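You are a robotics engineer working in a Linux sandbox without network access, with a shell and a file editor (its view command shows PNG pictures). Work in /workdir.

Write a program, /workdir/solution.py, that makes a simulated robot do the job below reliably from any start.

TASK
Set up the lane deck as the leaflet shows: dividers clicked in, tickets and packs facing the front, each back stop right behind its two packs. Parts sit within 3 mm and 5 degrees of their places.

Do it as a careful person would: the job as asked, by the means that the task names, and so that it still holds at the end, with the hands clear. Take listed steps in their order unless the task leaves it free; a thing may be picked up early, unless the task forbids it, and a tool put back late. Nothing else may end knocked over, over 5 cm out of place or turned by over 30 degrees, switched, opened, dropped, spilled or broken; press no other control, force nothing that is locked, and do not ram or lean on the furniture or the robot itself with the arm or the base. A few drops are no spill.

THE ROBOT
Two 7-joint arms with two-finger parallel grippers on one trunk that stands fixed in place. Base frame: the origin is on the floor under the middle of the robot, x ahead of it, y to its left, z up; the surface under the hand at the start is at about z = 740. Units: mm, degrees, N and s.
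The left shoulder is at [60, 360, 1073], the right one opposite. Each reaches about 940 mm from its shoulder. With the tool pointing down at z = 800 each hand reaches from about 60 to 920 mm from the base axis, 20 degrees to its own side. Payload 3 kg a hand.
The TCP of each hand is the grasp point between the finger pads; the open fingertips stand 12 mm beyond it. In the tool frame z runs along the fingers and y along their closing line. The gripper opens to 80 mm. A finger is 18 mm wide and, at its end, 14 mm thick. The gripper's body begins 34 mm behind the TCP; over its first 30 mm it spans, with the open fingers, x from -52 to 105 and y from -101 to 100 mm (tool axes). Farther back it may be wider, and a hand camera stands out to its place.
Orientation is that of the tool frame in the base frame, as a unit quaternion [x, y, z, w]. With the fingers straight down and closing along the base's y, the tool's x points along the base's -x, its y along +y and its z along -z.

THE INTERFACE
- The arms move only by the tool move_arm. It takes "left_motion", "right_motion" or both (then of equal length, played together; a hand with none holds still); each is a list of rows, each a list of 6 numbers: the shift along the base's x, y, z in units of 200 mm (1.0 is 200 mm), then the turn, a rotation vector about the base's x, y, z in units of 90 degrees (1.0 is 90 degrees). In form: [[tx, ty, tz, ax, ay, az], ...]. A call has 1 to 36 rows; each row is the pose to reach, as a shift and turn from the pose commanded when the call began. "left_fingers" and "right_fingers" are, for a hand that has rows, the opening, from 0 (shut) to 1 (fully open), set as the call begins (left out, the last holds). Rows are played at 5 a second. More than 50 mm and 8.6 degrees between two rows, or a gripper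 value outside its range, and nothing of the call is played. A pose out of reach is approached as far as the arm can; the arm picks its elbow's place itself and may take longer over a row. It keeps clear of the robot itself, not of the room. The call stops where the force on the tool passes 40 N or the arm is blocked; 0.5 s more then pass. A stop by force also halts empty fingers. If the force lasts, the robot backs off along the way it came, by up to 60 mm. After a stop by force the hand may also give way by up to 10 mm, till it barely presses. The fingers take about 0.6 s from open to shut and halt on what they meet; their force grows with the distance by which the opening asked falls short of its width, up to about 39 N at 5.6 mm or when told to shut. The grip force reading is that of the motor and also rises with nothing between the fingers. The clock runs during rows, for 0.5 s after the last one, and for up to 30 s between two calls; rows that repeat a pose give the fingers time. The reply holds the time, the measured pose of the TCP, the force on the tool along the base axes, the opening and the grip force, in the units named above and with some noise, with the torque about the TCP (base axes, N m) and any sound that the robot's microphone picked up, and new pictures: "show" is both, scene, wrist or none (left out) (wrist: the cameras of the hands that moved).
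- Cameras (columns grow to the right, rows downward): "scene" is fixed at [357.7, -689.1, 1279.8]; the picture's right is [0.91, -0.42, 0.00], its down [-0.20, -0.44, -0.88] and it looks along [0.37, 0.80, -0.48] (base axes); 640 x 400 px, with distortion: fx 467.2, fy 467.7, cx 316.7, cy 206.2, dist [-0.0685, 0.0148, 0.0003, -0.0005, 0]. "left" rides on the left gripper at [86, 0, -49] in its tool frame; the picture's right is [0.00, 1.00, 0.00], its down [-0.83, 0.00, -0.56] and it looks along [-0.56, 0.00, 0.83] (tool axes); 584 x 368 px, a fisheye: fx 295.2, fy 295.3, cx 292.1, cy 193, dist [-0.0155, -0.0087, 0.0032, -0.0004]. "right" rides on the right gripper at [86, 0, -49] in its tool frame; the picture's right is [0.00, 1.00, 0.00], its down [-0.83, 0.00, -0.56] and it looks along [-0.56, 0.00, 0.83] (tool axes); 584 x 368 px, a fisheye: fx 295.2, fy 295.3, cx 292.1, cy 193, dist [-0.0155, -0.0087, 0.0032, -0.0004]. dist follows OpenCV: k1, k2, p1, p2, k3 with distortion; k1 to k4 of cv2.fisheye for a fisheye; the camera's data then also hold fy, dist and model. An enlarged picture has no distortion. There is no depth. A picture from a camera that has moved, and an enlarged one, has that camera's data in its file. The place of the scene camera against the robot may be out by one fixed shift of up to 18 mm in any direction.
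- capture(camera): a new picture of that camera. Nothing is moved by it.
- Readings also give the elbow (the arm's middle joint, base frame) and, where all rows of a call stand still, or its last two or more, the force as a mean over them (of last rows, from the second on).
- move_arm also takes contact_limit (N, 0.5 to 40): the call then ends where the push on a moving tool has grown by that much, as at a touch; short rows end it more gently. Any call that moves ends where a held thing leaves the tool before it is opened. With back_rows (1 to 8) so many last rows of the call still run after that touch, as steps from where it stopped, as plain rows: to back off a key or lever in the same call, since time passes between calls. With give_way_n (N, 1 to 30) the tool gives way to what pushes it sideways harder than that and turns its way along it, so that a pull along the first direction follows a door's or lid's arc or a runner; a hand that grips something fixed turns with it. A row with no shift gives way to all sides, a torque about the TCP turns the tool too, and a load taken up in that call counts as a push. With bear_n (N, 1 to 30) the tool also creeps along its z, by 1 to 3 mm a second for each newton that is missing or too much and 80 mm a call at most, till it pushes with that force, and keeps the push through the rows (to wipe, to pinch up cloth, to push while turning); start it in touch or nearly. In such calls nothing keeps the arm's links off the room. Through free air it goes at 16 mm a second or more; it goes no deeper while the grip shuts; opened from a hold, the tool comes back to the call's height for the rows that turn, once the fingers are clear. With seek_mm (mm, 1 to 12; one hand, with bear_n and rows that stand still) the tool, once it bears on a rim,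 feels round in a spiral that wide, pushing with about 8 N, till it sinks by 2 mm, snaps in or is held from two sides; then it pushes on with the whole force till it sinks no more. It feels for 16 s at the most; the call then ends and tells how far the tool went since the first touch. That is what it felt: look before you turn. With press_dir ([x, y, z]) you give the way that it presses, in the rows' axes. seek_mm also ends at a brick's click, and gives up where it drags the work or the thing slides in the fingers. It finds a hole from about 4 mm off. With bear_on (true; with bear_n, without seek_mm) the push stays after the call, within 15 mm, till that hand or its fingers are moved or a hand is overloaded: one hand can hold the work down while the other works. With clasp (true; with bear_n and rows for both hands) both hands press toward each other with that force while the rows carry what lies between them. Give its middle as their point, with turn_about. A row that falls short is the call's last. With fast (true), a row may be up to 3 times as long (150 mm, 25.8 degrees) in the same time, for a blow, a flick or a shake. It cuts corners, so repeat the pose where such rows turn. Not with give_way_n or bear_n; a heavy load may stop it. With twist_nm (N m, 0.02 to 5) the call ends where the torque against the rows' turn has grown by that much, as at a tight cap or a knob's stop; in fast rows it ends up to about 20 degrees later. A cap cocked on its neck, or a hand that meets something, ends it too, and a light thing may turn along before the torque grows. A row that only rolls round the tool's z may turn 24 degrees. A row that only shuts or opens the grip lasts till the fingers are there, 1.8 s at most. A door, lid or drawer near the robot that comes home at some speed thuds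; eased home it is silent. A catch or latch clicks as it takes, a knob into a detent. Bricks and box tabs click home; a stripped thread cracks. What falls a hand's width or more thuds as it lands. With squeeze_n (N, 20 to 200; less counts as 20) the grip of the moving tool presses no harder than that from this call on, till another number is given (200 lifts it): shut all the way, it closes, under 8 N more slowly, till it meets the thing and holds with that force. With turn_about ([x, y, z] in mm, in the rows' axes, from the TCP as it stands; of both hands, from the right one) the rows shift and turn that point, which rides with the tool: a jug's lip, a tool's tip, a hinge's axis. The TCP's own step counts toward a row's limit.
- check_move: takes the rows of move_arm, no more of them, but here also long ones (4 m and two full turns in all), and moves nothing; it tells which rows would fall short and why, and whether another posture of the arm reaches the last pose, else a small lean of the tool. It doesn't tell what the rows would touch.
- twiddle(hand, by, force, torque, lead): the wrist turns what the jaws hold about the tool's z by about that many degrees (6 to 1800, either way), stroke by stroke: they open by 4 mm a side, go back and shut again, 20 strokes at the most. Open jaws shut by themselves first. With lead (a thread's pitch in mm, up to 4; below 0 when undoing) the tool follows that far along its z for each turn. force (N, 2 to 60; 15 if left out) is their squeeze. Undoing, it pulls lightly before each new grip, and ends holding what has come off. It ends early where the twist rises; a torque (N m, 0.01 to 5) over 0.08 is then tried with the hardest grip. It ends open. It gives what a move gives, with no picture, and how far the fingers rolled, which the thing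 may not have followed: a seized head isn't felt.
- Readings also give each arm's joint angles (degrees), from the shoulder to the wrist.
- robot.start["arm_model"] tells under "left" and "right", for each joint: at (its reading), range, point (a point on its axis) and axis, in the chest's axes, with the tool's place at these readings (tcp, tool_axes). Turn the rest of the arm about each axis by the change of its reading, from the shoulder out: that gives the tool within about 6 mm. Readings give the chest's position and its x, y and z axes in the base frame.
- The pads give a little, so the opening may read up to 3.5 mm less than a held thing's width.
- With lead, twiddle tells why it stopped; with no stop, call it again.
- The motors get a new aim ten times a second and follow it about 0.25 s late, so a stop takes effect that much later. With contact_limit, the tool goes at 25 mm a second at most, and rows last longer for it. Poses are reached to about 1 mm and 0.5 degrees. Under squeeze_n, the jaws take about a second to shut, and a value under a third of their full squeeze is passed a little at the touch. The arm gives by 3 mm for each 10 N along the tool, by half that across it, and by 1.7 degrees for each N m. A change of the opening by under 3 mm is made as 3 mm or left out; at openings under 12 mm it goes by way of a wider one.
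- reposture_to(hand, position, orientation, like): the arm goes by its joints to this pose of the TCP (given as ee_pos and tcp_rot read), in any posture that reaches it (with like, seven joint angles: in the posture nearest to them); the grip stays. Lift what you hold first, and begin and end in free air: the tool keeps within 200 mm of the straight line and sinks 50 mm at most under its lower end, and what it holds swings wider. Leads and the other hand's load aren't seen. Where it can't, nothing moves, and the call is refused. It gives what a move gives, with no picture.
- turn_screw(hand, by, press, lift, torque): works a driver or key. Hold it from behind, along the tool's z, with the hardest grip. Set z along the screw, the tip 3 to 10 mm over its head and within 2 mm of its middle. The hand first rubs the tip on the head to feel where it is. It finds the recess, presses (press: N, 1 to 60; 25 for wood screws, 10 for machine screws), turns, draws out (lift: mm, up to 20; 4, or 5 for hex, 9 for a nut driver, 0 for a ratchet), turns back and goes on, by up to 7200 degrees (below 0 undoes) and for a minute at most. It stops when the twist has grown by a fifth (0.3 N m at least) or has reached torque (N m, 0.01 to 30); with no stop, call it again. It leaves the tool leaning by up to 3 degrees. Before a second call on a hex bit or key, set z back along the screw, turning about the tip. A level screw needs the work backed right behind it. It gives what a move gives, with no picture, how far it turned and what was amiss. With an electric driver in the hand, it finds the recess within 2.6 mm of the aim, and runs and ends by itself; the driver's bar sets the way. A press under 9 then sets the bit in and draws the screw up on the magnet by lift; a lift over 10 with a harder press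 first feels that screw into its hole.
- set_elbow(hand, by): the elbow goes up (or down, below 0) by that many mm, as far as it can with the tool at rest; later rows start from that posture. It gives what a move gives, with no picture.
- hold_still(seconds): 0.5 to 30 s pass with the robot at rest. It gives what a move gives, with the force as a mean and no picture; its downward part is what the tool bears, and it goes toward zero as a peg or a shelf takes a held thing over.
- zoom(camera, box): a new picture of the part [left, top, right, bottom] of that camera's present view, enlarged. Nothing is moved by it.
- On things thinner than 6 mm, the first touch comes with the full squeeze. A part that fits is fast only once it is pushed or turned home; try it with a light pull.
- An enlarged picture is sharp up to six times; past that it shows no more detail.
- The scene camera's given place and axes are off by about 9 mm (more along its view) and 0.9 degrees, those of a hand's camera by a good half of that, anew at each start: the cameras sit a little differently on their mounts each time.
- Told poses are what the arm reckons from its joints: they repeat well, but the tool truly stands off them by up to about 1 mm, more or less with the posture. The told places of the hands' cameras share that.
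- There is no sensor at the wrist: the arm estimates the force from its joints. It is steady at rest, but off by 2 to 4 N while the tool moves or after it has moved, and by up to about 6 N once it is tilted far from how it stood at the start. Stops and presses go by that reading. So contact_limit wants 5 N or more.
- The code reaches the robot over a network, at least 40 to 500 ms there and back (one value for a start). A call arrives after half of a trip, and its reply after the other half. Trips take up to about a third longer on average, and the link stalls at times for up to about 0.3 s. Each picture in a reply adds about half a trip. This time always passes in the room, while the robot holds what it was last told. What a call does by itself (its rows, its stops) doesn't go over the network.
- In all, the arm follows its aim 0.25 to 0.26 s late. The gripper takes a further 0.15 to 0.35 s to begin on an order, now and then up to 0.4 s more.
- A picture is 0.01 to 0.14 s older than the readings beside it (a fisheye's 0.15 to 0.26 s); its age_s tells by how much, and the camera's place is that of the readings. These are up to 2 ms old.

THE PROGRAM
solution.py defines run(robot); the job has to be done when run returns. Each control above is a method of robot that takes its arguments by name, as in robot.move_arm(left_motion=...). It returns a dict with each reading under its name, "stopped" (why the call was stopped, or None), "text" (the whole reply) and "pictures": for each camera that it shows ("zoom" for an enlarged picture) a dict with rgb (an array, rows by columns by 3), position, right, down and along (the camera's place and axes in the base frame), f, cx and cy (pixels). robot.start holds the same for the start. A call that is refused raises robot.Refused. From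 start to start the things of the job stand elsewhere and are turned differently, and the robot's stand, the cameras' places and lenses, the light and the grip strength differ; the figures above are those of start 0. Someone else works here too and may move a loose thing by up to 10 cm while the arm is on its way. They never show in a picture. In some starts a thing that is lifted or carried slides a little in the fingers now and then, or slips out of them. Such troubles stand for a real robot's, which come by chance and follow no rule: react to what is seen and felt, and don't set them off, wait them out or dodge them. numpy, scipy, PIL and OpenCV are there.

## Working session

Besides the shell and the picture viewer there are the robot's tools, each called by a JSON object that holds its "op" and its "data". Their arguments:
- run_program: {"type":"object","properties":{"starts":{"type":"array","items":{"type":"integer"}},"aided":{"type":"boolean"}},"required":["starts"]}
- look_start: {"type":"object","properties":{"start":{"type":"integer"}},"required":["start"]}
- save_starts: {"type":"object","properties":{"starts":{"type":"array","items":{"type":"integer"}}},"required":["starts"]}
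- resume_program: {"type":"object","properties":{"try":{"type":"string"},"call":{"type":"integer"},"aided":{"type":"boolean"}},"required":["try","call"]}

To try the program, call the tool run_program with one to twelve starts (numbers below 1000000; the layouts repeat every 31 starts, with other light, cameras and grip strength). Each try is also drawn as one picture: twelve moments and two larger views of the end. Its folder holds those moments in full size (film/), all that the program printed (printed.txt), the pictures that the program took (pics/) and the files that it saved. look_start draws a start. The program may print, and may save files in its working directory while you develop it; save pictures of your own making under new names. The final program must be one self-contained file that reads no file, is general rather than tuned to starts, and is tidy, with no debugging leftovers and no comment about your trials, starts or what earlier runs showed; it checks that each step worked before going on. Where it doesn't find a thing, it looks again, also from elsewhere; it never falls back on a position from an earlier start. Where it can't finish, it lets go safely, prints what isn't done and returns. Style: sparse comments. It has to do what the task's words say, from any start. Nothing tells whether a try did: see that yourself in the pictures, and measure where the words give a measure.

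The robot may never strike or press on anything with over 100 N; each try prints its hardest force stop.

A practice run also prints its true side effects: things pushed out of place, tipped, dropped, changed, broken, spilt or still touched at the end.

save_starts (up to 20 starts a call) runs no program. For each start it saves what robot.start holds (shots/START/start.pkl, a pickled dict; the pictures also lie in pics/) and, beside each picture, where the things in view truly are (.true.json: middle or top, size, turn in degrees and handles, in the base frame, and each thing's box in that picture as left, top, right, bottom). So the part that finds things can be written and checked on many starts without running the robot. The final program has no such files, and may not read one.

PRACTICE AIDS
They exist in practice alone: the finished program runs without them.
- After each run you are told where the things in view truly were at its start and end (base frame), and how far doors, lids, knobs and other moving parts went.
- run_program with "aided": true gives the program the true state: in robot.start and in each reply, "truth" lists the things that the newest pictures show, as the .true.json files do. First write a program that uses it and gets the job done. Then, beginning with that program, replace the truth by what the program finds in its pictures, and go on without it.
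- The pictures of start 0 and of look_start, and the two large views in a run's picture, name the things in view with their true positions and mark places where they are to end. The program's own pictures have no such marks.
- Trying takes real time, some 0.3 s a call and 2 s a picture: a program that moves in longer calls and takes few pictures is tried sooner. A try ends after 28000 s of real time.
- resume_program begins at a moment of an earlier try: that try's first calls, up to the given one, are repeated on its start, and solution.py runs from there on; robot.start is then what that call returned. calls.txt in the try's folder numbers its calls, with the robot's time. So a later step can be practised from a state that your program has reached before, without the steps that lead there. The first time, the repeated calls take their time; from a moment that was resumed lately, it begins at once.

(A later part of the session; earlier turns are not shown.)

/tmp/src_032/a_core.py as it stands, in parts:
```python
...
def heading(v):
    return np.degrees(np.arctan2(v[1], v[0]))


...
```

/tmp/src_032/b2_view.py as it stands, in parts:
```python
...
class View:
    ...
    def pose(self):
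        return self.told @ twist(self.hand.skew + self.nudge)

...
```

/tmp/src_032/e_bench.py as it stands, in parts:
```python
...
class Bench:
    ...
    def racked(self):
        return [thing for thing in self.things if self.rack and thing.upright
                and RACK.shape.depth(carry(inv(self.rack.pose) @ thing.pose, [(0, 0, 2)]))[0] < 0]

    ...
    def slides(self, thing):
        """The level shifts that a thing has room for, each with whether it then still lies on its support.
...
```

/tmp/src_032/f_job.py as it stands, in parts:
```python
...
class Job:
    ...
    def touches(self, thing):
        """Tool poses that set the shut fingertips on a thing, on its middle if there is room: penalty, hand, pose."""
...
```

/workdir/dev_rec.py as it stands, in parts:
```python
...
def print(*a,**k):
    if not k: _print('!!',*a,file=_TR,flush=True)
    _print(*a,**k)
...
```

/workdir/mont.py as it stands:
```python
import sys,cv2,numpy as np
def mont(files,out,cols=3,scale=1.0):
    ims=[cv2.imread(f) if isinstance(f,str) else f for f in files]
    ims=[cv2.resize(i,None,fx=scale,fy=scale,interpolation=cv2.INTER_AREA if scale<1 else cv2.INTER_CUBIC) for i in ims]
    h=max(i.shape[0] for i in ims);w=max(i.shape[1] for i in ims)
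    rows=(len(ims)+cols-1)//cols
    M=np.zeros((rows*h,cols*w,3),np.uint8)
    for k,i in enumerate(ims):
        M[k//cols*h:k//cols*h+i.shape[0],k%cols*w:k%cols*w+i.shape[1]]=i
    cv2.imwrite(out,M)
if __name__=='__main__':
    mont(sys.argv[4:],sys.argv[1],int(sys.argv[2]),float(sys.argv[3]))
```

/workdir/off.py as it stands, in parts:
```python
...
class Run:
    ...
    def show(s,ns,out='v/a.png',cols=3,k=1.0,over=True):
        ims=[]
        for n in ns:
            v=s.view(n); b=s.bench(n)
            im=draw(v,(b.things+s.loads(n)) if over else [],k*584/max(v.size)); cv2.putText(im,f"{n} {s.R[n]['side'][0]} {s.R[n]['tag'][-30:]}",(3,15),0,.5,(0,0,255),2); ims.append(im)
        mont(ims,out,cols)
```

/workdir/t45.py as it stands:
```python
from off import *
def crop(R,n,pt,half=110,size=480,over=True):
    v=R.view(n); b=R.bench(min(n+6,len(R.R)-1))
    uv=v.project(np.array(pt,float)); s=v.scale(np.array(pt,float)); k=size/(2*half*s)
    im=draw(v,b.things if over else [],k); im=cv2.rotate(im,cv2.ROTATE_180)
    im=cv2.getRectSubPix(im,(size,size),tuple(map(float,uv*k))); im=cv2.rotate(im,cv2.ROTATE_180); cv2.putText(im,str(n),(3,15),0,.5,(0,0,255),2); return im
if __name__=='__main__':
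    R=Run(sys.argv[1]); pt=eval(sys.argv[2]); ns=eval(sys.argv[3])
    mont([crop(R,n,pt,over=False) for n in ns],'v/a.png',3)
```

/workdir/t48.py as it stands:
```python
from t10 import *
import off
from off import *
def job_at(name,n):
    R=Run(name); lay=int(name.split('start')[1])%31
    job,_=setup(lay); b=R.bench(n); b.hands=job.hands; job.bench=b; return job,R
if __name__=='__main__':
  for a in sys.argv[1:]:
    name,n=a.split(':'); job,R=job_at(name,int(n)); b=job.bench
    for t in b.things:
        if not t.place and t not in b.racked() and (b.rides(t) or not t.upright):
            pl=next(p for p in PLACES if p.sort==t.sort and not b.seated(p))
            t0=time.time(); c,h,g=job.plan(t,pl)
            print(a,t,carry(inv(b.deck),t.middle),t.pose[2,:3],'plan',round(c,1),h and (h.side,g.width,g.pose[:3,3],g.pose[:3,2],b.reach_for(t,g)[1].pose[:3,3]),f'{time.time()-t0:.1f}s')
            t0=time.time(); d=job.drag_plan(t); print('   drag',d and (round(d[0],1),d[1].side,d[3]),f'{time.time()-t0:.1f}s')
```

View /workdir/runs/033_start212/film.png

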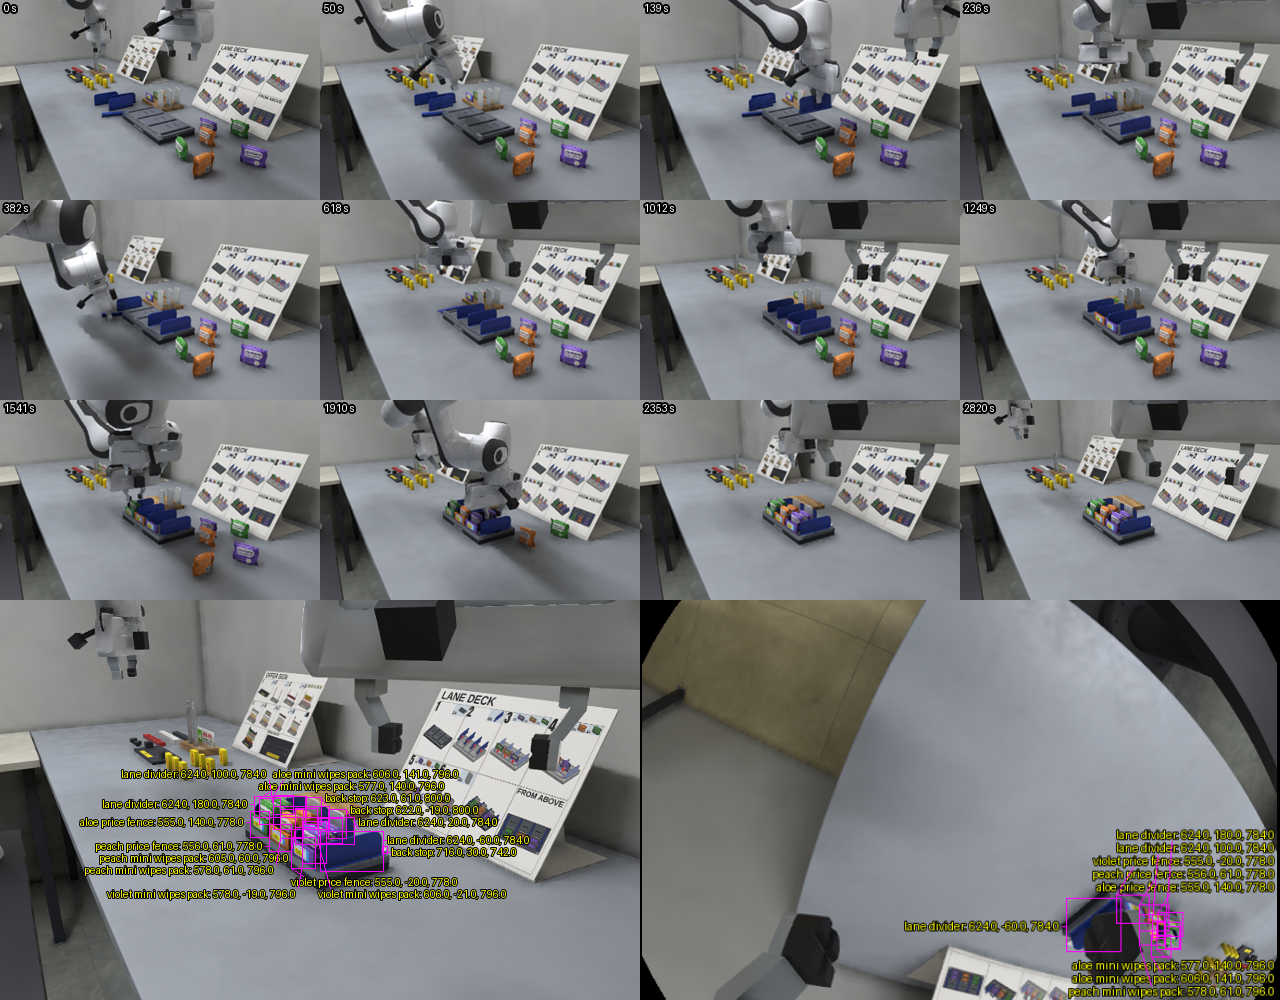

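```bash
cd /workdir && cat > t51.py <<'E'
from t48 import *
for a in sys.argv[1:]:
    name,n=a.split(':'); job,R=job_at(name,int(n)); b=job.bench
    print('deck',b.deck[:3,3],'leaflet',b.leaflet.pose[:3,3],heading(b.leaflet.pose[:,0]))
    for t in b.things:
        if not t.place and t not in b.racked():
            print(t,t.middle,t.pose[:3,:3].round(2).tolist())
            tt=job.touches(t); print(len(tt),[(round(c,1),h.side,T[:3,3].round(),T[:3,2].round(2),T[:3,0].round(2)) for c,h,T in tt[:6]])
            print('slides',[(w.round(),s) for w,s in b.slides(t)])
E
python3 t51.py 033_start212:271; sed -n '/DROP <back/,$p' runs/033_start207/trace.txt | cut -c1-200 | grep -v "deck \[" | head -90
```

```text
deck [623.8   60.51 767.43] leaflet [866.6  -27.97 740.  ] -93.89447406884186
back stop [716.06  29.81 741.5 ] [[-1.0, 0.0, 0.06], [-0.06, 0.0, -1.0], [-0.0, -1.0, -0.0]]
8 [(np.float64(inf), 'left', array([720.,  30., 757.]), array([-0.34,  0.  , -0.94]), array([ 0.94, -0.  , -0.34])), (np.float64(inf), 'right', array([720.,  30., 757.]), array([-0.34,  0.  , -0.94]), array([ 0.94, -0.  , -0.34])), (np.float64(inf), 'left', array([720.,  31., 757.]), array([-0.32, -0.12, -0.94]), array([ 0.88,  0.32, -0.34])), (np.float64(inf), 'right', array([720.,  31., 757.]), array([-0.32, -0.12, -0.94]), array([ 0.88,  0.32, -0.34])), (np.float64(inf), 'left', array([721.,  14., 757.]), array([-0.32,  0.12, -0.94]), array([ 0.88, -0.32, -0.34])), (np.float64(inf), 'right', array([721.,  14., 757.]), array([-0.32,  0.12, -0.94]), array([ 0.88, -0.32, -0.34]))]
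slides [(array([25.,  0.,  0.]), True), (array([50.,  0.,  0.]), True), (array([75.,  0.,  0.]), True), (array([100.,   0.,   0.]), True), (array([125.,   0.,   0.]), True), (array([22., 13.,  0.]), True), (array([43., 25.,  0.]), True), (array([65., 38.,  0.]), True), (array([87., 50.,  0.]), True), (array([108.,  63.,   0.]), True), (array([12., 22.,  0.]), True), (array([25., 43.,  0.]), True), (array([37., 65.,  0.]), True), (array([50., 87.,  0.]), True), (array([-0., 25.,  0.]), True), (array([-0., 50.,  0.]), True), (array([-0., 75.,  0.]), True), (array([  0., -25.,   0.]), True), (array([  0., -50.,   0.]), True), (array([  0., -75.,   0.]), True), (array([   0., -100.,    0.]), True), (array([   0., -125.,    0.]), True), (array([ 13., -22.,   0.]), True), (array([ 25., -43.,   0.]), True), (array([ 38., -65.,   0.]), True), (array([ 50., -87.,   0.]), True), (array([  63., -108.,    0.]), True), (array([ 22., -12.,   0.]), True), (array([ 43., -25.,   0.]), True), (array([ 65., -37.,   0.]), True), (array([ 87., -50.,   0.]), True), (array([108., -62.,   0.]), True)]
  DROP <back stop [748.8 155.3 921. ] h-91 u1.00>
  ~ left  thud short 0.8 F [-0.4, -0.8, -1.0] gap 17.3
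!! the back stop slipped out of the left hand
search [702.4  93.1 915.4] t=1613
  take_stock views[182, 183, 184, 185, 186] [512.4 -96.9] [892.4 283.1] t=1638
      confirm back stop views[182, 183, 184, 185, 186] False [0. 0. 0. 0. 0. 0.] 0.31 ERR [-1.5 80.1 -0.5] y-0.9 tilt0
      confirm back stop views[182, 183, 184, 185, 186] False [0. 0. 0. 0. 0. 0.] 0.28 ERR [-101.6  -24.9   36.5] y4.1 tilt90
    <back stop [726.7 176.2 787.9] h-91 u1.00>
    rack <rack [766.  239.7 748. ] h-91 u1.00> missing ['back stop'] seated 14
  survey t=1638
    take_stock views[187, 188, 189, 190, 191, 192] (360, -600) (1010, 620) True t=1673
        confirm back stop views[187, 188, 189, 190, 191, 192] False [0. 0. 0. 0. 0. 0.] 0.56 ERR [-1.5 79.1 -0.5] y-1.0 tilt0
        confirm back stop views[187, 188, 189, 190, 191, 192] False [0. 0. 0. 0. 0. 0.] 0.44 ERR [-101.5  -25.9   36.5] y4.0 tilt90
      <back stop [726.1 175.3 787.8] h-89 u1.00>
      <back stop [920.7 564.5 741.5] h87 u-0.00>
      rack <rack [765.1 240.3 748. ] h-91 u1.00> missing [] seated 14
pick <back stop [726.1 175.3 787.8] h-89 u1.00> <back stop [ 0.  0. 32.] h-90 u1.00> t=1673
      confirm back stop views[193] True [-1.3  2.3  0.2  1.6  0.1 -1.4] 0.75 ERR [-0.8  0.5 -0.1] y0.2 tilt4
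  grasp left <back stop [727.2 176.5 787.9] h-91 u1.00> grip(w3 at[-0.6  0.  81.6] in[-0.3  0.  -1. ])  t=1688
      confirm rack views[194] True [-0.6  0.7 -0.  -0.   0.  -0. ] 0.99 
      confirm back stop views[194, 193] True [-0.1 -0.3 -0.  -0.3  0.  -0.7] 0.82 ERR [-0.9  0.6 -0.1] y-0.5 tilt4
insert left <back stop [ 0.  0. 32.] h-90 u1.00> t=1705
      inspect views[195, 196] [ 1.7  0.7  0.8  0.3  0.4 -0.4] 0.72 ERR [ 0.5 -1.6  1.3] y-0.4 tilt1
      inspect views[197, 198] [-0.9 -0.2  0.7 -0.1  0.8  0.1] 0.77 ERR [ 0.1 -1.7  1.1] y-0.2 tilt0
  ~ left   short 3.4 F [-0.3, -1.9, 5.8] gap 3.2
~ left   short 3.9 F [0.0, -1.4, -1.0] gap 6.6
    confirm back stop views[199, 200] True [-1.7 -1.9 -0.5 -1.2  1.5 -0.7] 0.84 ERR [-0.2 -0.6  1.2] y-1.0 tilt0
  CHECK back stop 0.0 0.0 0.0 0.0 seated
pick <back stop [920.7 564.5 741.5] h87 u-0.00> <back stop [ 0. 80. 32.] h-90 u1.00> t=1740
      confirm back stop views[201] False [0. 0. 0. 0. 0. 0.] 0.46 ERR [196.7 499.5 -21.5] y0.7 tilt90
!! the back stop is not where it was
search [920.7 564.5 741.5] t=1748
  survey t=1753
      elbow right [-14.4, 16.8, 22.7] [-14.5, 16.8, 22.7]
      elbow right [-25.8, 20.5, 20.3] [-25.8, 20.5, 20.3]
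    take_stock views[202, 203, 204, 205, 206, 207] (360, -600) (1010, 620) True t=1777
        confirm back stop views[202, 203, 204, 205, 206, 207] False [0. 0. 0. 0. 0. 0.] 0.33 ERR [-0.4 78.3 -0.5] y0.0 tilt0
      <back stop [919.7 564.1 741.5] h88 u-0.00>
      rack <rack [764.7 240.2 748. ] h-91 u1.00> missing [] seated 15
pick <back stop [919.7 564.1 741.5] h88 u-0.00> <back stop [ 0. 80. 32.] h-90 u1.00> t=1777
      confirm back stop views[208] True [ -1.4   0.   82.9 180.    0.    3.5] 0.51 ERR [196.7 499.3 -21.5] y3.9 tilt90
!! no hand can get at the back stop
search [920.7 564.3 741.5] t=1790
pick <back stop [920.7 564.3 741.5] h90 u0.00> <back stop [ 0. 80. 32.] h-90 u1.00> t=1795
      confirm back stop views[209] False [0. 0. 0. 0. 0. 0.] 0.46 ERR [196.7 499.3 -21.5] y3.9 tilt90
!! the back stop is not where it was
search [920.7 564.3 741.5] t=1796
  survey t=1796
      elbow right [-23.8, 18.3, 33.6] [-23.9, 18.2, 33.6]
      elbow right [-36.1, -8.6, 25.4] [-36.1, -8.6, 25.4]
      elbow right [-35.2, 22.0, 31.2] [-35.2, 22.0, 31.2]
    take_stock views[210, 211, 212, 213, 214, 215] (360, -600) (1010, 620) True t=1822
        confirm back stop views[210, 211, 212, 213, 214, 215] False [0. 0. 0. 0. 0. 0.] 0.42 ERR [-0.3 78.  -0.5] y-0.1 tilt0
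      <back stop [938.5 562.6 741.5] h-88 u0.00>
      rack <rack [764.8 240.1 748. ] h-91 u1.00> missing [] seated 15
pick <back stop [938.5 562.6 741.5] h-88 u0.00> <back stop [ 0. 80. 32.] h-90 u1.00> t=1822
      confirm back stop views[216] False [0. 0. 0. 0. 0. 0.] 0.36 ERR [214.5 497.6 -21.5] y5.9 tilt90
!! the back stop is not where it was
search [938.5 562.6 741.5] t=1835
  survey t=1842
      elbow right [-24.1, 18.5, 34.0] [-24.1, 18.4, 34.0]
      elbow right [-36.6, -8.4, 25.8] [-36.6, -8.3, 25.8]
      elbow right [-35.0, 21.9, 30.8] [-35.0, 21.9, 30.8]
    take_stock views[217, 218, 219, 220, 221, 222] (360, -600) (1010, 620) True t=1867
        confirm back stop views[217, 218, 219, 220, 221, 222] False [0. 0. 0. 0. 0. 0.] 0.44 ERR [-0.4 78.1 -0.5] y-0.1 tilt0
      <back stop [940.1 563.2 741.5] h92 u0.00>
      rack <rack [764.9 240.1 748. ] h-91 u1.00> missing [] seated 15
pick <back stop [940.1 563.2 741.5] h92 u0.00> <back stop [ 0. 80. 32.] h-90 u1.00> t=1867
      confirm back stop views[223] False [0. 0. 0. 0. 0. 0.] 0.3 ERR [216.1 498.2 -21.5] y5.9 tilt90
!! the back stop is not where it was
search [940.1 563.2 741.5] t=1880
  survey t=1886
      elbow right [-25.2, 18.5, 35.0] [-25.2, 18.5, 35.0]
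      elbow right [-37.7, -8.6, 27.0] [-37.7, -8.6, 27.0]
      elbow right [-35.5, 22.3, 31.6] [-35.5, 22.3, 31.6]
    take_stock views[224, 225, 226, 227, 228, 229] (360, -600) (1010, 620) True t=1912
        confirm back stop views[224, 225, 226, 227, 228, 229] False [0. 0. 0. 0. 0. 0.] 0.43 ERR [-0.5 78.2 -0.5] y-0.0 tilt0
      <back stop [942.7 563.4 741.5] h-89 u0.00>
      rack <rack [764.8 240.3 748. ] h-91 u1.00> missing [] seated 15
pick <back stop [942.7 563.4 741.5] h-89 u0.00> <back stop [ 0. 80. 32.] h-90 u1.00> t=1912
      confirm back stop views[230] False [0. 0. 0. 0. 0. 0.] 0.37 ERR [218.7 498.4 -21.5] y5.2 tilt90
!! no hand can get at the back stop
search [942.7 563.4 741.5] t=1924
pick <back stop [942.7 563.4 741.5] h-89 u0.00> <back stop [ 0. 80. 32.] h-90 u1.00> t=1931
      confirm back stop views[231] False [0. 0. 0. 0. 0. 0.] 0.41 ERR [218.7 498.4 -21.5] y5.2 tilt90
!! no hand can get at the back stop
search [942.7 563.4 741.5] t=1931
pick <back stop [942.7 563.4 741.5] h-89 u0.00> <back stop [ 0. 80. 32.] h-90 u1.00> t=1931
      confirm back stop views[232] False [0. 0. 0. 0. 0. 0.] 0.41 ERR [218.7 498.4 -21.5] y5.2 tilt90
!! no hand can get at the back stop
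```

```bash
cd /workdir && python3 t45.py 033_start207 "(724,65,763)" "[182,183,184,185,186,189]"; cat t32.py; cat off.py
```

```text
# replays recorded searches offline: name -> first search after each drop
from off import *
import re
def searches(name):
    r=Run(name); L=open((glob.glob(f'/workdir/runs/{name}*/trace.txt')+glob.glob(f'/workdir/runs/{name}*/printed.txt'))[0]).read().split('\n'); out=[]; fresh=False
    for l in L:
        if 'slipped' in l: fresh=True; what=l
        m=re.match(r'\s*take_stock views\[(.*?)\] \[(.*?)\] \[(.*?)\]',l)
        if m and fresh:
            fresh=False; out.append((what,[int(x) for x in m[1].split(',')],np.array(m[2].split(),float),np.array(m[3].split(),float)))
    return r,out
def replay(r,ns,low,high):
    b=r.bench(ns[-1]); V=[r.view(n) for n in ns]
    if np.linalg.norm((low+high)/2-b.deck[:2,3])<150: b.track_deck(V,spans=(0,20,120))
    old={id(t):(t,t.place) for t in b.things}; t0=time.time()
    b.take_stock(V,low,high,True,32.0)
    T={}
    for n in ns:
        for t in r.R[n]['truth'] or []: T[(t['name'],tuple(t['centre']))]=t
    return b,V,[t for t in b.things if id(t) not in old or old[id(t)][1] is not t.place],list(T.values()),time.time()-t0
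NAMES={'green':'aloe','orange':'peach','violet':'violet'}
def terr(t,T):
    c=[x for x in T if t.kind.name.split()[-1] in x['name'] and NAMES.get(t.colour,'') in x['name']]
    if not c: return 'no truth'
    x=min(c,key=lambda x:np.linalg.norm(x['centre']-t.middle)); tilt=np.degrees(np.arccos(t.pose[2,2]))
    return f"d{np.round(t.middle-x['centre'],1)} z{x['centre'][2]:.0f} tilt{tilt:.0f}/{x['tilt']}"
if __name__=='__main__':
    for name in sys.argv[1:]:
        name,*only=name.split(':')
        r,S=searches(name)
        for k,(what,ns,low,high) in enumerate(S):
            if only and str(k) not in only: continue
            b,V,new,T,dt=replay(r,ns,low,high)
            print(name,k,ns[0],'|',' ; '.join(f"{t} {terr(t,T)} s{fit(t,best_views(t,V),(.01,)*6,(2,),b.screens(t))[1]:.2f}" for t in new),'MISSING' if any(map(b.missing,SORTS)) else '',[str(s) for s in SORTS if b.missing(s)] or '',f'{dt:.0f}s',flush=True)
import pickle,glob,json,time,sys,os
exec(''.join(open(f).read() for f in sorted(glob.glob('/workdir/src/*.py'))))
from mont import mont
np.set_printoptions(suppress=True,linewidth=170,precision=2)
class FH:
    def __init__(s,skew=None,gains=None): s.skew=np.zeros(6) if skew is None else skew; s.gains=np.ones(3,np.float32) if gains is None else gains
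def draw(view,things,k=1.0,pts=None):
    im=cv2.resize(view.picture['rgb'][:,:,::-1].copy(),None,fx=k,fy=k,interpolation=cv2.INTER_CUBIC)
    for t in things:
        i=outline(view,t,[o.solid for o in things if o is not t])
        for u,v in view.project(carry(t.pose,t.solid[0].point[i])): cv2.circle(im,(int((u+.5)*k*8-4),int((v+.5)*k*8-4)),8,(0,255,255) if t.kind is not PACK else (255,255,0),-1,cv2.LINE_AA,3)
    if pts is not None:
        for u,v in view.project(pts): cv2.circle(im,(int((u+.5)*k*8-4),int((v+.5)*k*8-4)),8,(0,0,255),-1,cv2.LINE_AA,3)
    return cv2.rotate(im,cv2.ROTATE_180)
def load_survey(s,run='011'):
    f=f'/workdir/cache_{run}_{s}.pkl'
    R=pickle.load(open(f'/workdir/runs/{run}_start{s}/rec.pkl','rb'))
    H={'left':FH(),'right':FH()}
    mk=lambda r:View(r['pic'],H[r['side']],[(gripper(r['gap']),r['pose'])])
    if os.path.exists(f): deck,H['left'].skew,H['right'].skew=pickle.load(open(f,'rb'))
    else:
        deck,m=max((spot([mk(r)],shift(640,0,768),RIMS,(180,260),np.arange(-21,22,3)) for r in R if r['tag']=='start'),key=lambda a:a[1])
        V=[mk(r) for r in R if r['tag']=='cal']; deck=calibrate(V,deck)
        print('cal',len(V),deck[:3,3],heading(deck[:,0]),H['left'].skew,H['right'].skew,np.std([v.nudge for v in V],0))
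        pickle.dump((deck,H['left'].skew,H['right'].skew),open(f,'wb'))
    T={}
    for r in R:
        for t in r['truth'] or []: T[(t['name'],tuple(t['centre']))]=t
    return deck,[mk(r) for r in R if r['tag'] in('start','survey')],list(T.values())
def err(t,truth):
    c=[x for x in truth if t.kind.name.split()[-1] in x['name']]
    x=min(c,key=lambda x:np.linalg.norm(x['centre']-t.middle))
    yaw=heading(t.pose[:,0])-(90 if t.kind is DIVIDER else 0)*1
    return np.round(t.middle-x['centre'],1),round((yaw-x['yaw']+90)%180-90,1),x['tilt']
KINDS={k.name:k for k in (DIVIDER,FENCE,STOP,PACK,RACK,LEAFLET)}
def des(x):
    if not x: return None
    t=Thing(KINDS[x[0]],x[1],x[2].copy()); t.place=None if x[3] is None else PLACES[x[3]]; t.clicked=x[4]; t.odds=x[5] if len(x)>5 else t.odds; return t
class Run:
    def __init__(s,name):
        s.R=pickle.load(open(glob.glob(f'/workdir/runs/{name}*/rec.pkl')[0],'rb'))
        s.gains={side:white_balance(dict(rgb=cv2.imdecode(next((r for r in s.R if r['side']==side),s.R[0])['pic']['rgb'],1))) for side in('left','right')}
    def view(s,n):
        r=s.R[n]; pic=dict(r['pic']); pic['rgb']=cv2.imdecode(pic['rgb'],1)
        k=0 if r['side']=='left' else 1
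        v=View(pic,FH(s.R[-1]['state']['skew'][k],s.gains[r['side']]),[(gripper(round(g)),p) for p,g in r['poses']]); v.tool=r['poses'][0][0]; v.n=n; return v
    def bench(s,n):
        st=s.R[n]['state']; b=Bench(); b.deck=st['deck']; b.rack=des(st['rack']); b.leaflet=des(st['leaflet']); b.things=[des(t) for t in st['things']]; return b
    def loads(s,n):
        r=s.R[n]; k=0 if r['side']=='left' else 1; out=[]
        for i,h in enumerate(r['state']['held']):
            if h: t=des(h); P=r['poses'][0 if i==k else 1][0]; t=t.moved(P@t.pose); t.tool=P; out.append(t)
        return out
    def show(s,ns,out='v/a.png',cols=3,k=1.0,over=True):
        ims=[]
        for n in ns:
            v=s.view(n); b=s.bench(n)
            im=draw(v,(b.things+s.loads(n)) if over else [],k*584/max(v.size)); cv2.putText(im,f"{n} {s.R[n]['side'][0]} {s.R[n]['tag'][-30:]}",(3,15),0,.5,(0,0,255),2); ims.append(im)
        mont(ims,out,cols)
```

View /workdir/v/a.png

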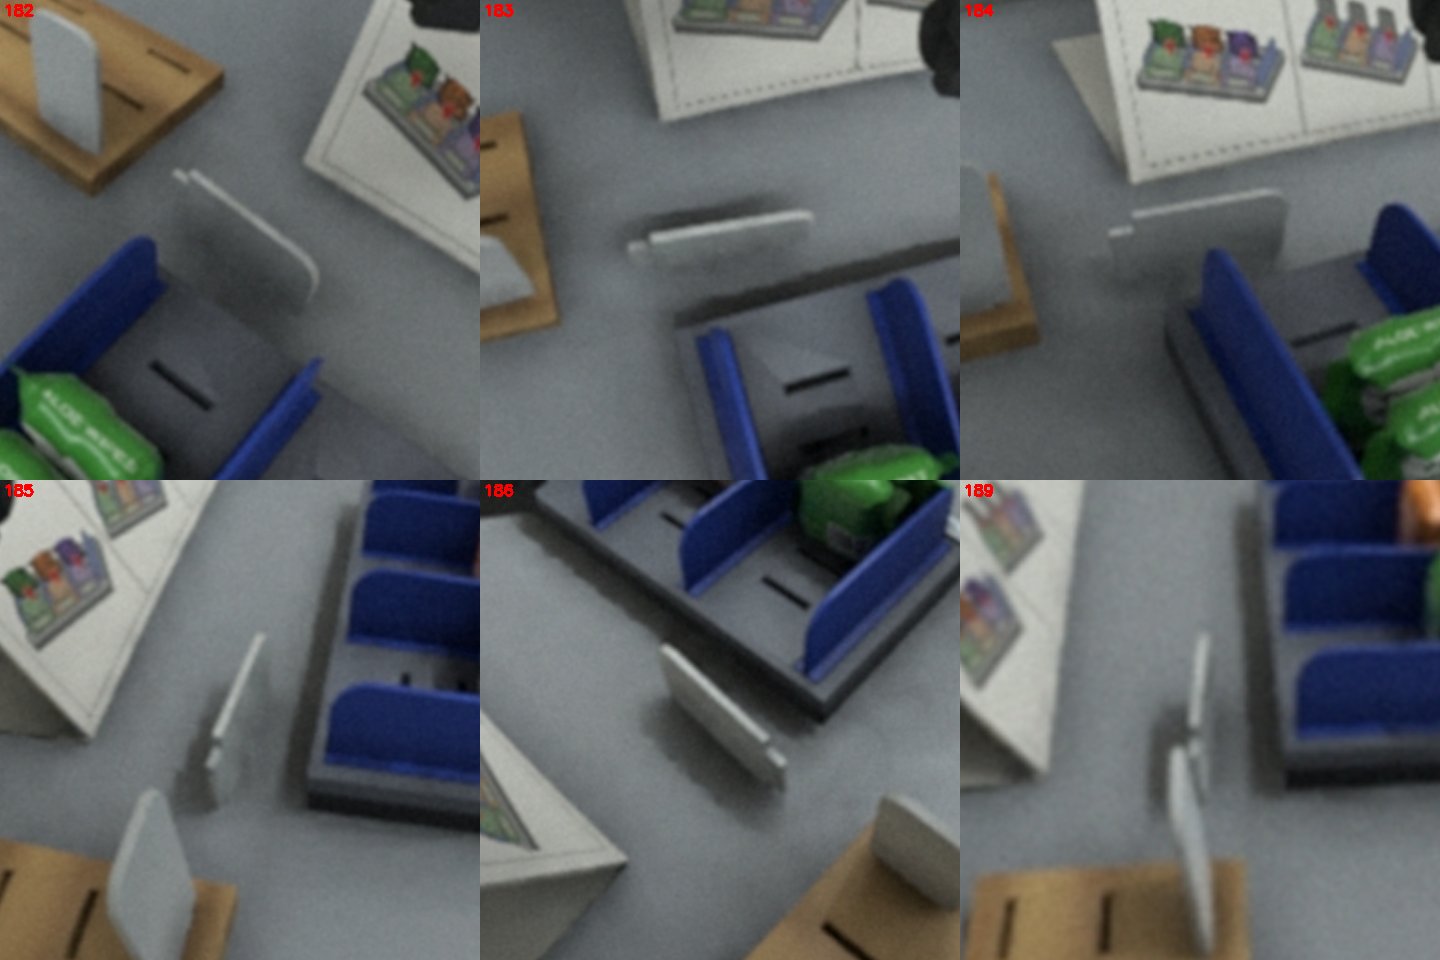

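```bash
cd /workdir && python3 t45.py 033_start207 "(925,564,742)" "[187,188,189,201,208,216]"
```

```text
(no output)
```

View /workdir/v/a.png

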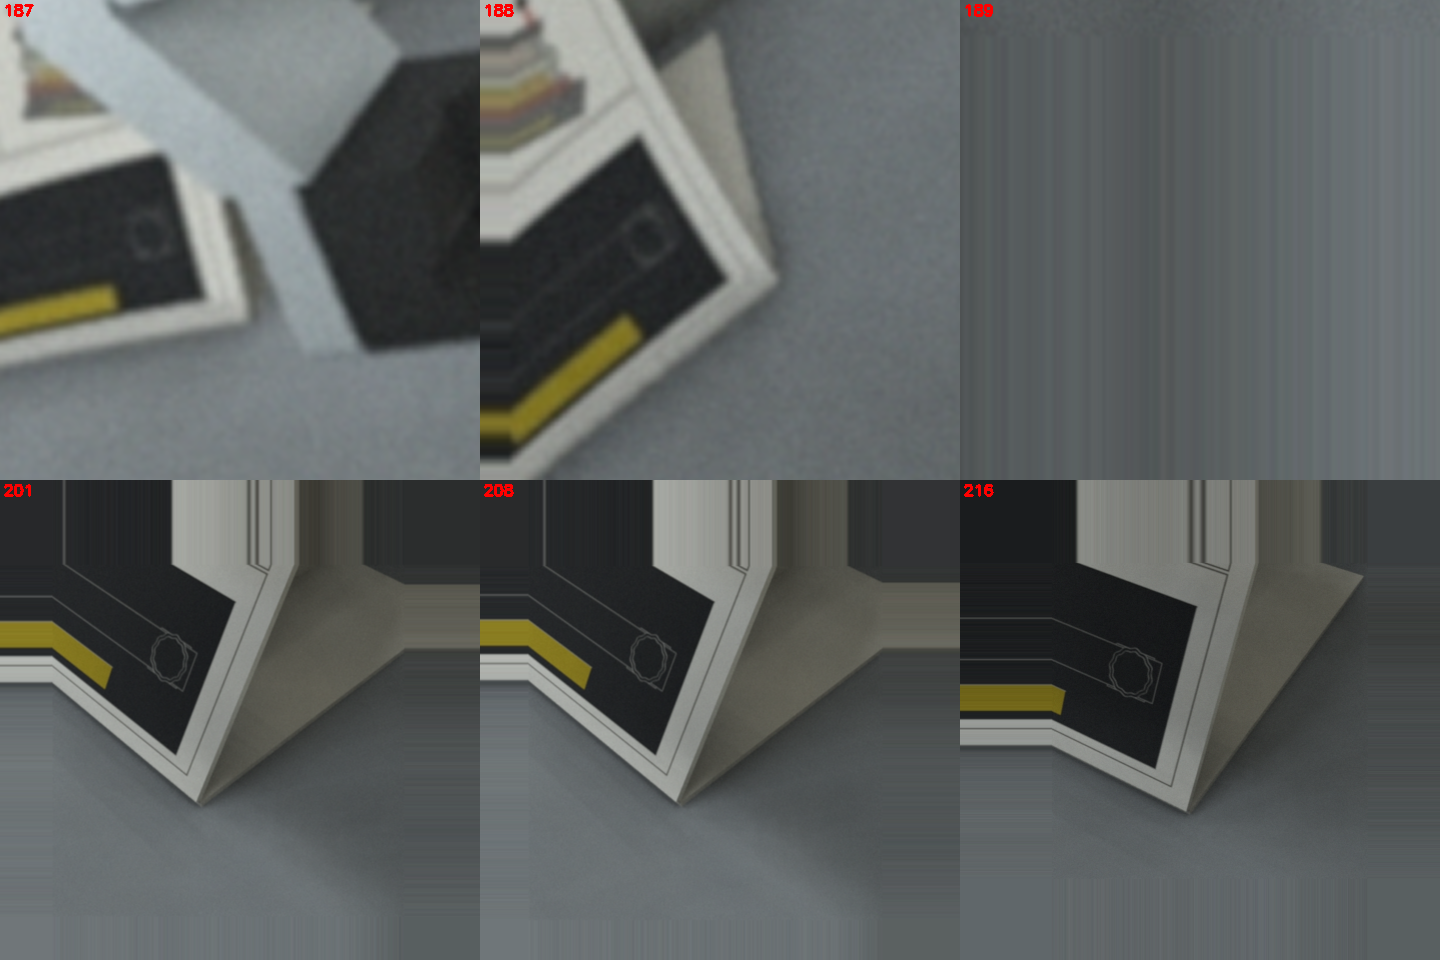

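```bash
cd /workdir && grep -n "DROP\|!!" runs/033_start203/trace.txt | cut -c1-150; awk '/DROP <violet pack/{f=1} f' runs/033_start203/trace.txt | cut -c1-180 | grep -v "deck \[\|elbow" | head -120
```

```text
188:  DROP <green pack [ 527.4 -113.8  834.8] h-109 u1.00>
189:!! the green pack slipped out of the right hand
264:  DROP <violet pack [ 678.3 -201.6  862.6] h-90 u1.00>
265:!! the violet pack slipped out of the right hand
293:!! no hand can get at the violet price fence
309:!! the violet price fence is not where it was
325:!! the violet price fence is not where it was
344:!! no hand can get at the violet price fence
363:!! no hand can get at the violet price fence
378:!! the green price fence is not where it was
489:!! Not in place: violet price fence
490:!! real 2383 sim 1734.3 looks 226
  DROP <violet pack [ 678.3 -201.6  862.6] h-90 u1.00>
!! the violet pack slipped out of the right hand
search [ 678.3 -143.4  863.5] t=1056
  take_stock views[126, 127, 128, 129, 130] [ 488.3 -333.4] [868.3  46.6] t=1081
      confirm violet pack views[126, 127, 128, 129, 130] False [0. 0. 0. 0. 0. 0.] 0.0 ERR [27.9 -0.2 -0.7] y-0.0 tilt0
    <back stop [770.7 185.9 788. ] h-75 u1.00>
    <back stop [810.6 195.6 788. ] h-78 u1.00>
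    <back stop [848.8 205.7 788. ] h-77 u1.00>
    rack <rack [793.5 259.  748. ] h-76 u1.00> missing ['violet pack'] seated 12
  survey t=1081
    take_stock views[131, 132, 133, 134, 135, 136] (360, -600) (1010, 620) True t=1122
        confirm violet price fence views[131, 132, 133, 134, 135, 136] False [0. 0. 0. 0. 0. 0.] 0.4 ERR [-0.4 -2.4 -0.7] y0.1 tilt0
        confirm green price fence views[131, 132, 133, 134, 135, 136] False [0. 0. 0. 0. 0. 0.] 0.44 ERR [-0.8 -2.4 -0.7] y0.1 tilt0
        confirm violet pack views[131, 132, 133, 134, 135, 136] False [0. 0. 0. 0. 0. 0.] 0.0 ERR [27.6 -2.3 -0.7] y0.1 tilt0
      <back stop [771.5 185.7 788. ] h-77 u1.00>
      <back stop [811.  196.5 788. ] h-76 u1.00>
      <back stop [849.9 205.8 788. ] h-78 u1.00>
      <violet price fence [ 609.2 -122.6  777. ] h-90 u0.97>
      <green price fence [608.3  30.8 780.4] h-89 u0.95>
      <violet pack [ 718.7 -337.3  751.5] h87 u0.00>
      rack <rack [793.7 259.3 748. ] h-76 u1.00> missing [] seated 10
review <violet price fence [ 609.2 -122.6  777. ] h-90 u0.97> <violet price fence [-68. -80.  10.] h-90 u1.00> t=1122
      confirm violet price fence views[137, 138] True [-0.2 -0.6  2.3 -2.9 -2.7  0.8] 0.7 ERR [ 2.5 -0.5  1.4] y0.8 tilt0
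    CHECK violet price fence 3.5 0.6 2.0 11.3 NOT SEATED
pick <violet price fence [ 608.5 -120.5  779.4] h-89 u0.98> <violet price fence [-68. -80.  10.] h-90 u1.00> t=1149
      confirm violet price fence views[139] True [-0.3  0.7  0.  -3.2 -0.   7.1] 0.72 ERR [ 4.3 -0.1  1.7] y7.8 tilt0
!! no hand can get at the violet price fence
search [ 610.3 -120.1  779.7] t=1154
  take_stock views[140, 141, 142, 143, 144] [ 420.3 -310.1] [800.3  69.9] t=1175
      confirm violet price fence views[140, 144, 143, 142] False [0. 0. 0. 0. 0. 0.] 0.44 ERR [4.7 0.5 1.7] y7.7 tilt0
      confirm green price fence views[140, 141, 142] False [0. 0. 0. 0. 0. 0.] 0.49 ERR [ 2.2 -7.4  2.4] y1.1 tilt0
    <back stop [771.5 185.7 788. ] h-77 u1.00>
    <back stop [811.  196.5 788. ] h-76 u1.00>
    <back stop [849.9 205.8 788. ] h-78 u1.00>
    <green price fence [608.2  32.6 780.4] h-89 u0.95>
    <violet pack [ 718.7 -337.3  751.5] h87 u0.00>
    <violet price fence [ 606.9 -121.   777.2] h-89 u0.99>
    rack <rack [793.7 259.3 748. ] h-76 u1.00> missing [] seated 10
review <violet price fence [ 606.9 -121.   777.2] h-89 u0.99> <violet price fence [-68. -80.  10.] h-90 u1.00> t=1175
      confirm violet price fence views[145, 146] False [0. 0. 0. 0. 0. 0.] 0.49 ERR [ 0.8 -1.5 -0.8] y0.8 tilt0
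!! the violet price fence is not where it was
search [ 606.8 -121.5  777.2] t=1187
  take_stock views[147, 148, 149, 150, 151] [ 416.8 -311.5] [796.8  68.5] t=1210
      confirm green price fence views[147, 148, 149] False [0. 0. 0. 0. 0. 0.] 0.48 ERR [ 2.1 -7.2  2.4] y1.1 tilt0
    <back stop [771.5 185.7 788. ] h-77 u1.00>
    <back stop [811.  196.5 788. ] h-76 u1.00>
    <back stop [849.9 205.8 788. ] h-78 u1.00>
    <violet pack [ 718.7 -337.3  751.5] h87 u0.00>
    <violet price fence [ 606.8 -120.7  777.2] h-89 u0.99>
    <green price fence [609.3  39.6 777.3] h-85 u1.00>
    rack <rack [793.7 259.3 748. ] h-76 u1.00> missing [] seated 10
review <violet price fence [ 606.8 -120.7  777.2] h-89 u0.99> <violet price fence [-68. -80.  10.] h-90 u1.00> t=1210
      confirm violet price fence views[152, 153] False [0. 0. 0. 0. 0. 0.] 0.47 ERR [ 0.9 -1.3 -0.8] y0.9 tilt0
!! the violet price fence is not where it was
search [ 606.9 -121.3  777.2] t=1221
  take_stock views[154, 155, 156, 157, 158] [ 416.9 -311.3] [796.9  68.7] t=1244
    <back stop [771.5 185.7 788. ] h-77 u1.00>
    <back stop [811.  196.5 788. ] h-76 u1.00>
    <back stop [849.9 205.8 788. ] h-78 u1.00>
    <violet pack [ 718.7 -337.3  751.5] h87 u0.00>
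    <green price fence [610.6  40.  777.3] h-84 u1.00>
    <violet price fence [ 606.8 -120.7  777.2] h-89 u0.99>
    rack <rack [793.7 259.3 748. ] h-76 u1.00> missing [] seated 10
review <violet price fence [ 606.8 -120.7  777.2] h-89 u0.99> <violet price fence [-68. -80.  10.] h-90 u1.00> t=1244
      confirm violet price fence views[159, 160] False [0. 0. 0. 0. 0. 0.] 0.49 ERR [ 1.1 -1.3 -0.8] y1.0 tilt0
    CHECK violet price fence 1.6 -0.3 -0.1 7.4 NOT SEATED
pick <violet price fence [ 607.1 -121.3  777.2] h-89 u0.99> <violet price fence [-68. -80.  10.] h-90 u1.00> t=1255
      confirm violet price fence views[161] True [-1.8  2.3  0.3  1.1 -0.5  3.8] 0.61 ERR [ 3.   0.7 -0.7] y4.8 tilt0
!! no hand can get at the violet price fence
search [ 609.  -119.3  777.3] t=1259
  take_stock views[162, 163, 164, 165, 166] [ 419.  -309.3] [799.   70.7] t=1281
      confirm violet price fence views[162, 163, 165, 164] False [0. 0. 0. 0. 0. 0.] 0.44 ERR [ 3.2  1.3 -0.7] y4.6 tilt0
    <back stop [771.5 185.7 788. ] h-77 u1.00>
    <back stop [811.  196.5 788. ] h-76 u1.00>
    <back stop [849.9 205.8 788. ] h-78 u1.00>
    <violet pack [ 718.7 -337.3  751.5] h87 u0.00>
    <green price fence [611.5  40.1 777.3] h-83 u1.00>
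    <violet price fence [ 607.3 -120.9  777.2] h-89 u0.99>
    rack <rack [793.7 259.3 748. ] h-76 u1.00> missing [] seated 10
review <violet price fence [ 607.3 -120.9  777.2] h-89 u0.99> <violet price fence [-68. -80.  10.] h-90 u1.00> t=1281
      confirm violet price fence views[167, 168] False [0. 0. 0. 0. 0. 0.] 0.42 ERR [ 0.7 -1.5 -0.8] y0.8 tilt0
    CHECK violet price fence 1.6 -0.5 -0.1 7.3 NOT SEATED
pick <violet price fence [ 606.7 -121.5  777.2] h-89 u0.99> <violet price fence [-68. -80.  10.] h-90 u1.00> t=1292
      confirm violet price fence views[169] True [-1.8  2.3  0.3  0.7 -0.5  3.9] 0.6 ERR [ 2.7  0.5 -0.8] y4.7 tilt0
!! no hand can get at the violet price fence
search [ 608.7 -119.5  777.2] t=1296
  take_stock views[170, 171, 172, 173, 174] [ 418.7 -309.5] [798.7  70.5] t=1317
      confirm violet price fence views[171, 170, 173, 172] False [0. 0. 0. 0. 0. 0.] 0.44 ERR [ 3.2  1.1 -0.8] y4.6 tilt0
    <back stop [771.5 185.7 788. ] h-77 u1.00>
    <back stop [811.  196.5 788. ] h-76 u1.00>
    <back stop [849.9 205.8 788. ] h-78 u1.00>
    <violet pack [ 718.7 -337.3  751.5] h87 u0.00>
    <green price fence [611.1  40.1 777.3] h-83 u1.00>
    <violet price fence [ 606.9 -120.7  777.2] h-89 u0.99>
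    rack <rack [793.7 259.3 748. ] h-76 u1.00> missing [] seated 10
pick <green price fence [611.1  40.1 777.3] h-83 u1.00> <green price fence [-68.  80.  10.] h-90 u1.00> t=1317
      confirm green price fence views[175] False [0. 0. 0. 0. 0. 0.] 0.43 ERR [ 5.1  0.1 -0.7] y6.8 tilt0
!! the green price fence is not where it was
search [611.1  40.1 777.3] t=1324
  take_stock views[176, 177, 178, 179, 180] [ 421.1 -149.9] [801.1 230.1] t=1352
    <back stop [771.3 186.6 788. ] h-76 u1.00>
    <back stop [811.  196.5 788. ] h-76 u1.00>
    <back stop [849.9 205.8 788. ] h-78 u1.00>
    <violet pack [ 718.7 -337.3  751.5] h87 u0.00>
    <green price fence [605.5  38.9 777.3] h-90 u1.00>
    rack <rack [793.7 259.3 748. ] h-76 u1.00> missing [] seated 11
review <green price fence [605.5  38.9 777.3] h-90 u1.00> <green price fence [-68.  80.  10.] h-90 u1.00> t=1352
      confirm green price fence views[181, 182] True [ 1.8 -0.1  1.2  0.4 -3.9  0.3] 0.69 ERR [-0.9 -1.3  0.5] y0.1 tilt0
    CHECK green price fence 0.0 0.0 0.0 0.0 seated
pick <violet pack [ 718.7 -337.3  751.5] h87 u0.00> <violet pack [-18. -80.  28.] h-90 u1.00> t=1361
      confirm violet pack views[183] True [ 2.4 -0.  -0.3 -0.  -0.1 -0. ] 0.87 ERR [ 1.1  0.1 -1.5] y-0.1 tilt90
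  grasp right <violet pack [ 719.1 -334.9  751.5] h87 u0.00> grip(w56 at[-9.  -4.3 28. ] in[0.5 0.9 0. ])  t=1372
      confirm violet pack views[184] True [ 0.2  0.   0.5  0.  -0.4 -0. ] 0.7 ERR [ 0.6  0.  -1.5] y0.3 tilt90
      confirm violet pack views[184, 183] True [-0.1 -0.  -0.4  0.   0.4 -0. ] 0.84 ERR [ 1.   0.1 -1.5] y-0.1 tilt90
hand_over right grip(w26 at[16.  0. 47.] in[ 0.  0. -1.]) t=1396
    inspect views[185, 186] [-2.4 -2.6  0.1  0.1 -0.  -0.2] 0.7 ERR [-1.7 -0.7  1.9] y-0.7 tilt44
insert left <violet pack [-18. -80.  28.] h-90 u1.00> t=1431
      inspect views[187, 188] [ 2.3  0.1 -1.3 -0.  -0.   0. ] 0.81 ERR [-0.7 -1.3 -0.3] y0.0 tilt0
  ~ left stopped in row 21 (left hand): the force on the tool changed by as muc  short 2.4 F [0.2, 1.5, 0.9] gap 25.6
    confirm violet pack views[189, 190] True [ 0.   0.2 -0.3  0.2 -0.4  0.2] 0.83 ERR [-0.  -1.2 -0.6] y0.3 tilt0
```

```bash
cd /workdir && python3 - <<'E'
from off import *
from t45 import crop
R=Run('033_start203')
R.show([137,138,145,146,139,161],cols=3,k=1.0)
E
awk '/DROP <violet pack/{f=1} f' runs/033_start203/trace.txt | cut -c1-180 | grep "deck \[" | head -12
```

```text
    deck [ 0.5  0.8 -0.1] 0.83 [0.5, 0.4, 0.2, 0.3, 0.6]
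      deck [-0.5 -2.   0.1] 0.75 [0.2, 0.3, 0.5, 0.2, 0.2, 0.4]
      deck [-0.7  1.4  0.1] 0.79 [0.4, 0.6]
    deck [ 0.6  0.5 -0.1] 0.82 [0.5, 0.4, 0.5, 0.2, 0.9]
      deck [-0.3 -0.4  0.1] 0.88 [0.2, 0.4]
    deck [ 0.2  0.6 -0.1] 0.78 [0.5, 0.3, 0.4, 0.2, 0.9]
      deck [-0.1 -0.5  0.1] 0.85 [0.2, 0.3]
    deck [-0.1  0.5 -0.1] 0.77 [0.6, 0.4, 0.5, 0.3, 1.0]
      deck [ 0.1 -0.4  0.2] 0.83 [0.2, 0.3]
    deck [ 0.4  0.4 -0.2] 0.82 [0.4, 0.4, 0.5, 0.2, 0.9]
      deck [-0.7 -0.5  0.1] 0.87 [0.3, 0.5]
    deck [ 0.6  0.5 -0.1] 0.81 [0.5, 0.4, 0.6, 0.2, 0.9]
```

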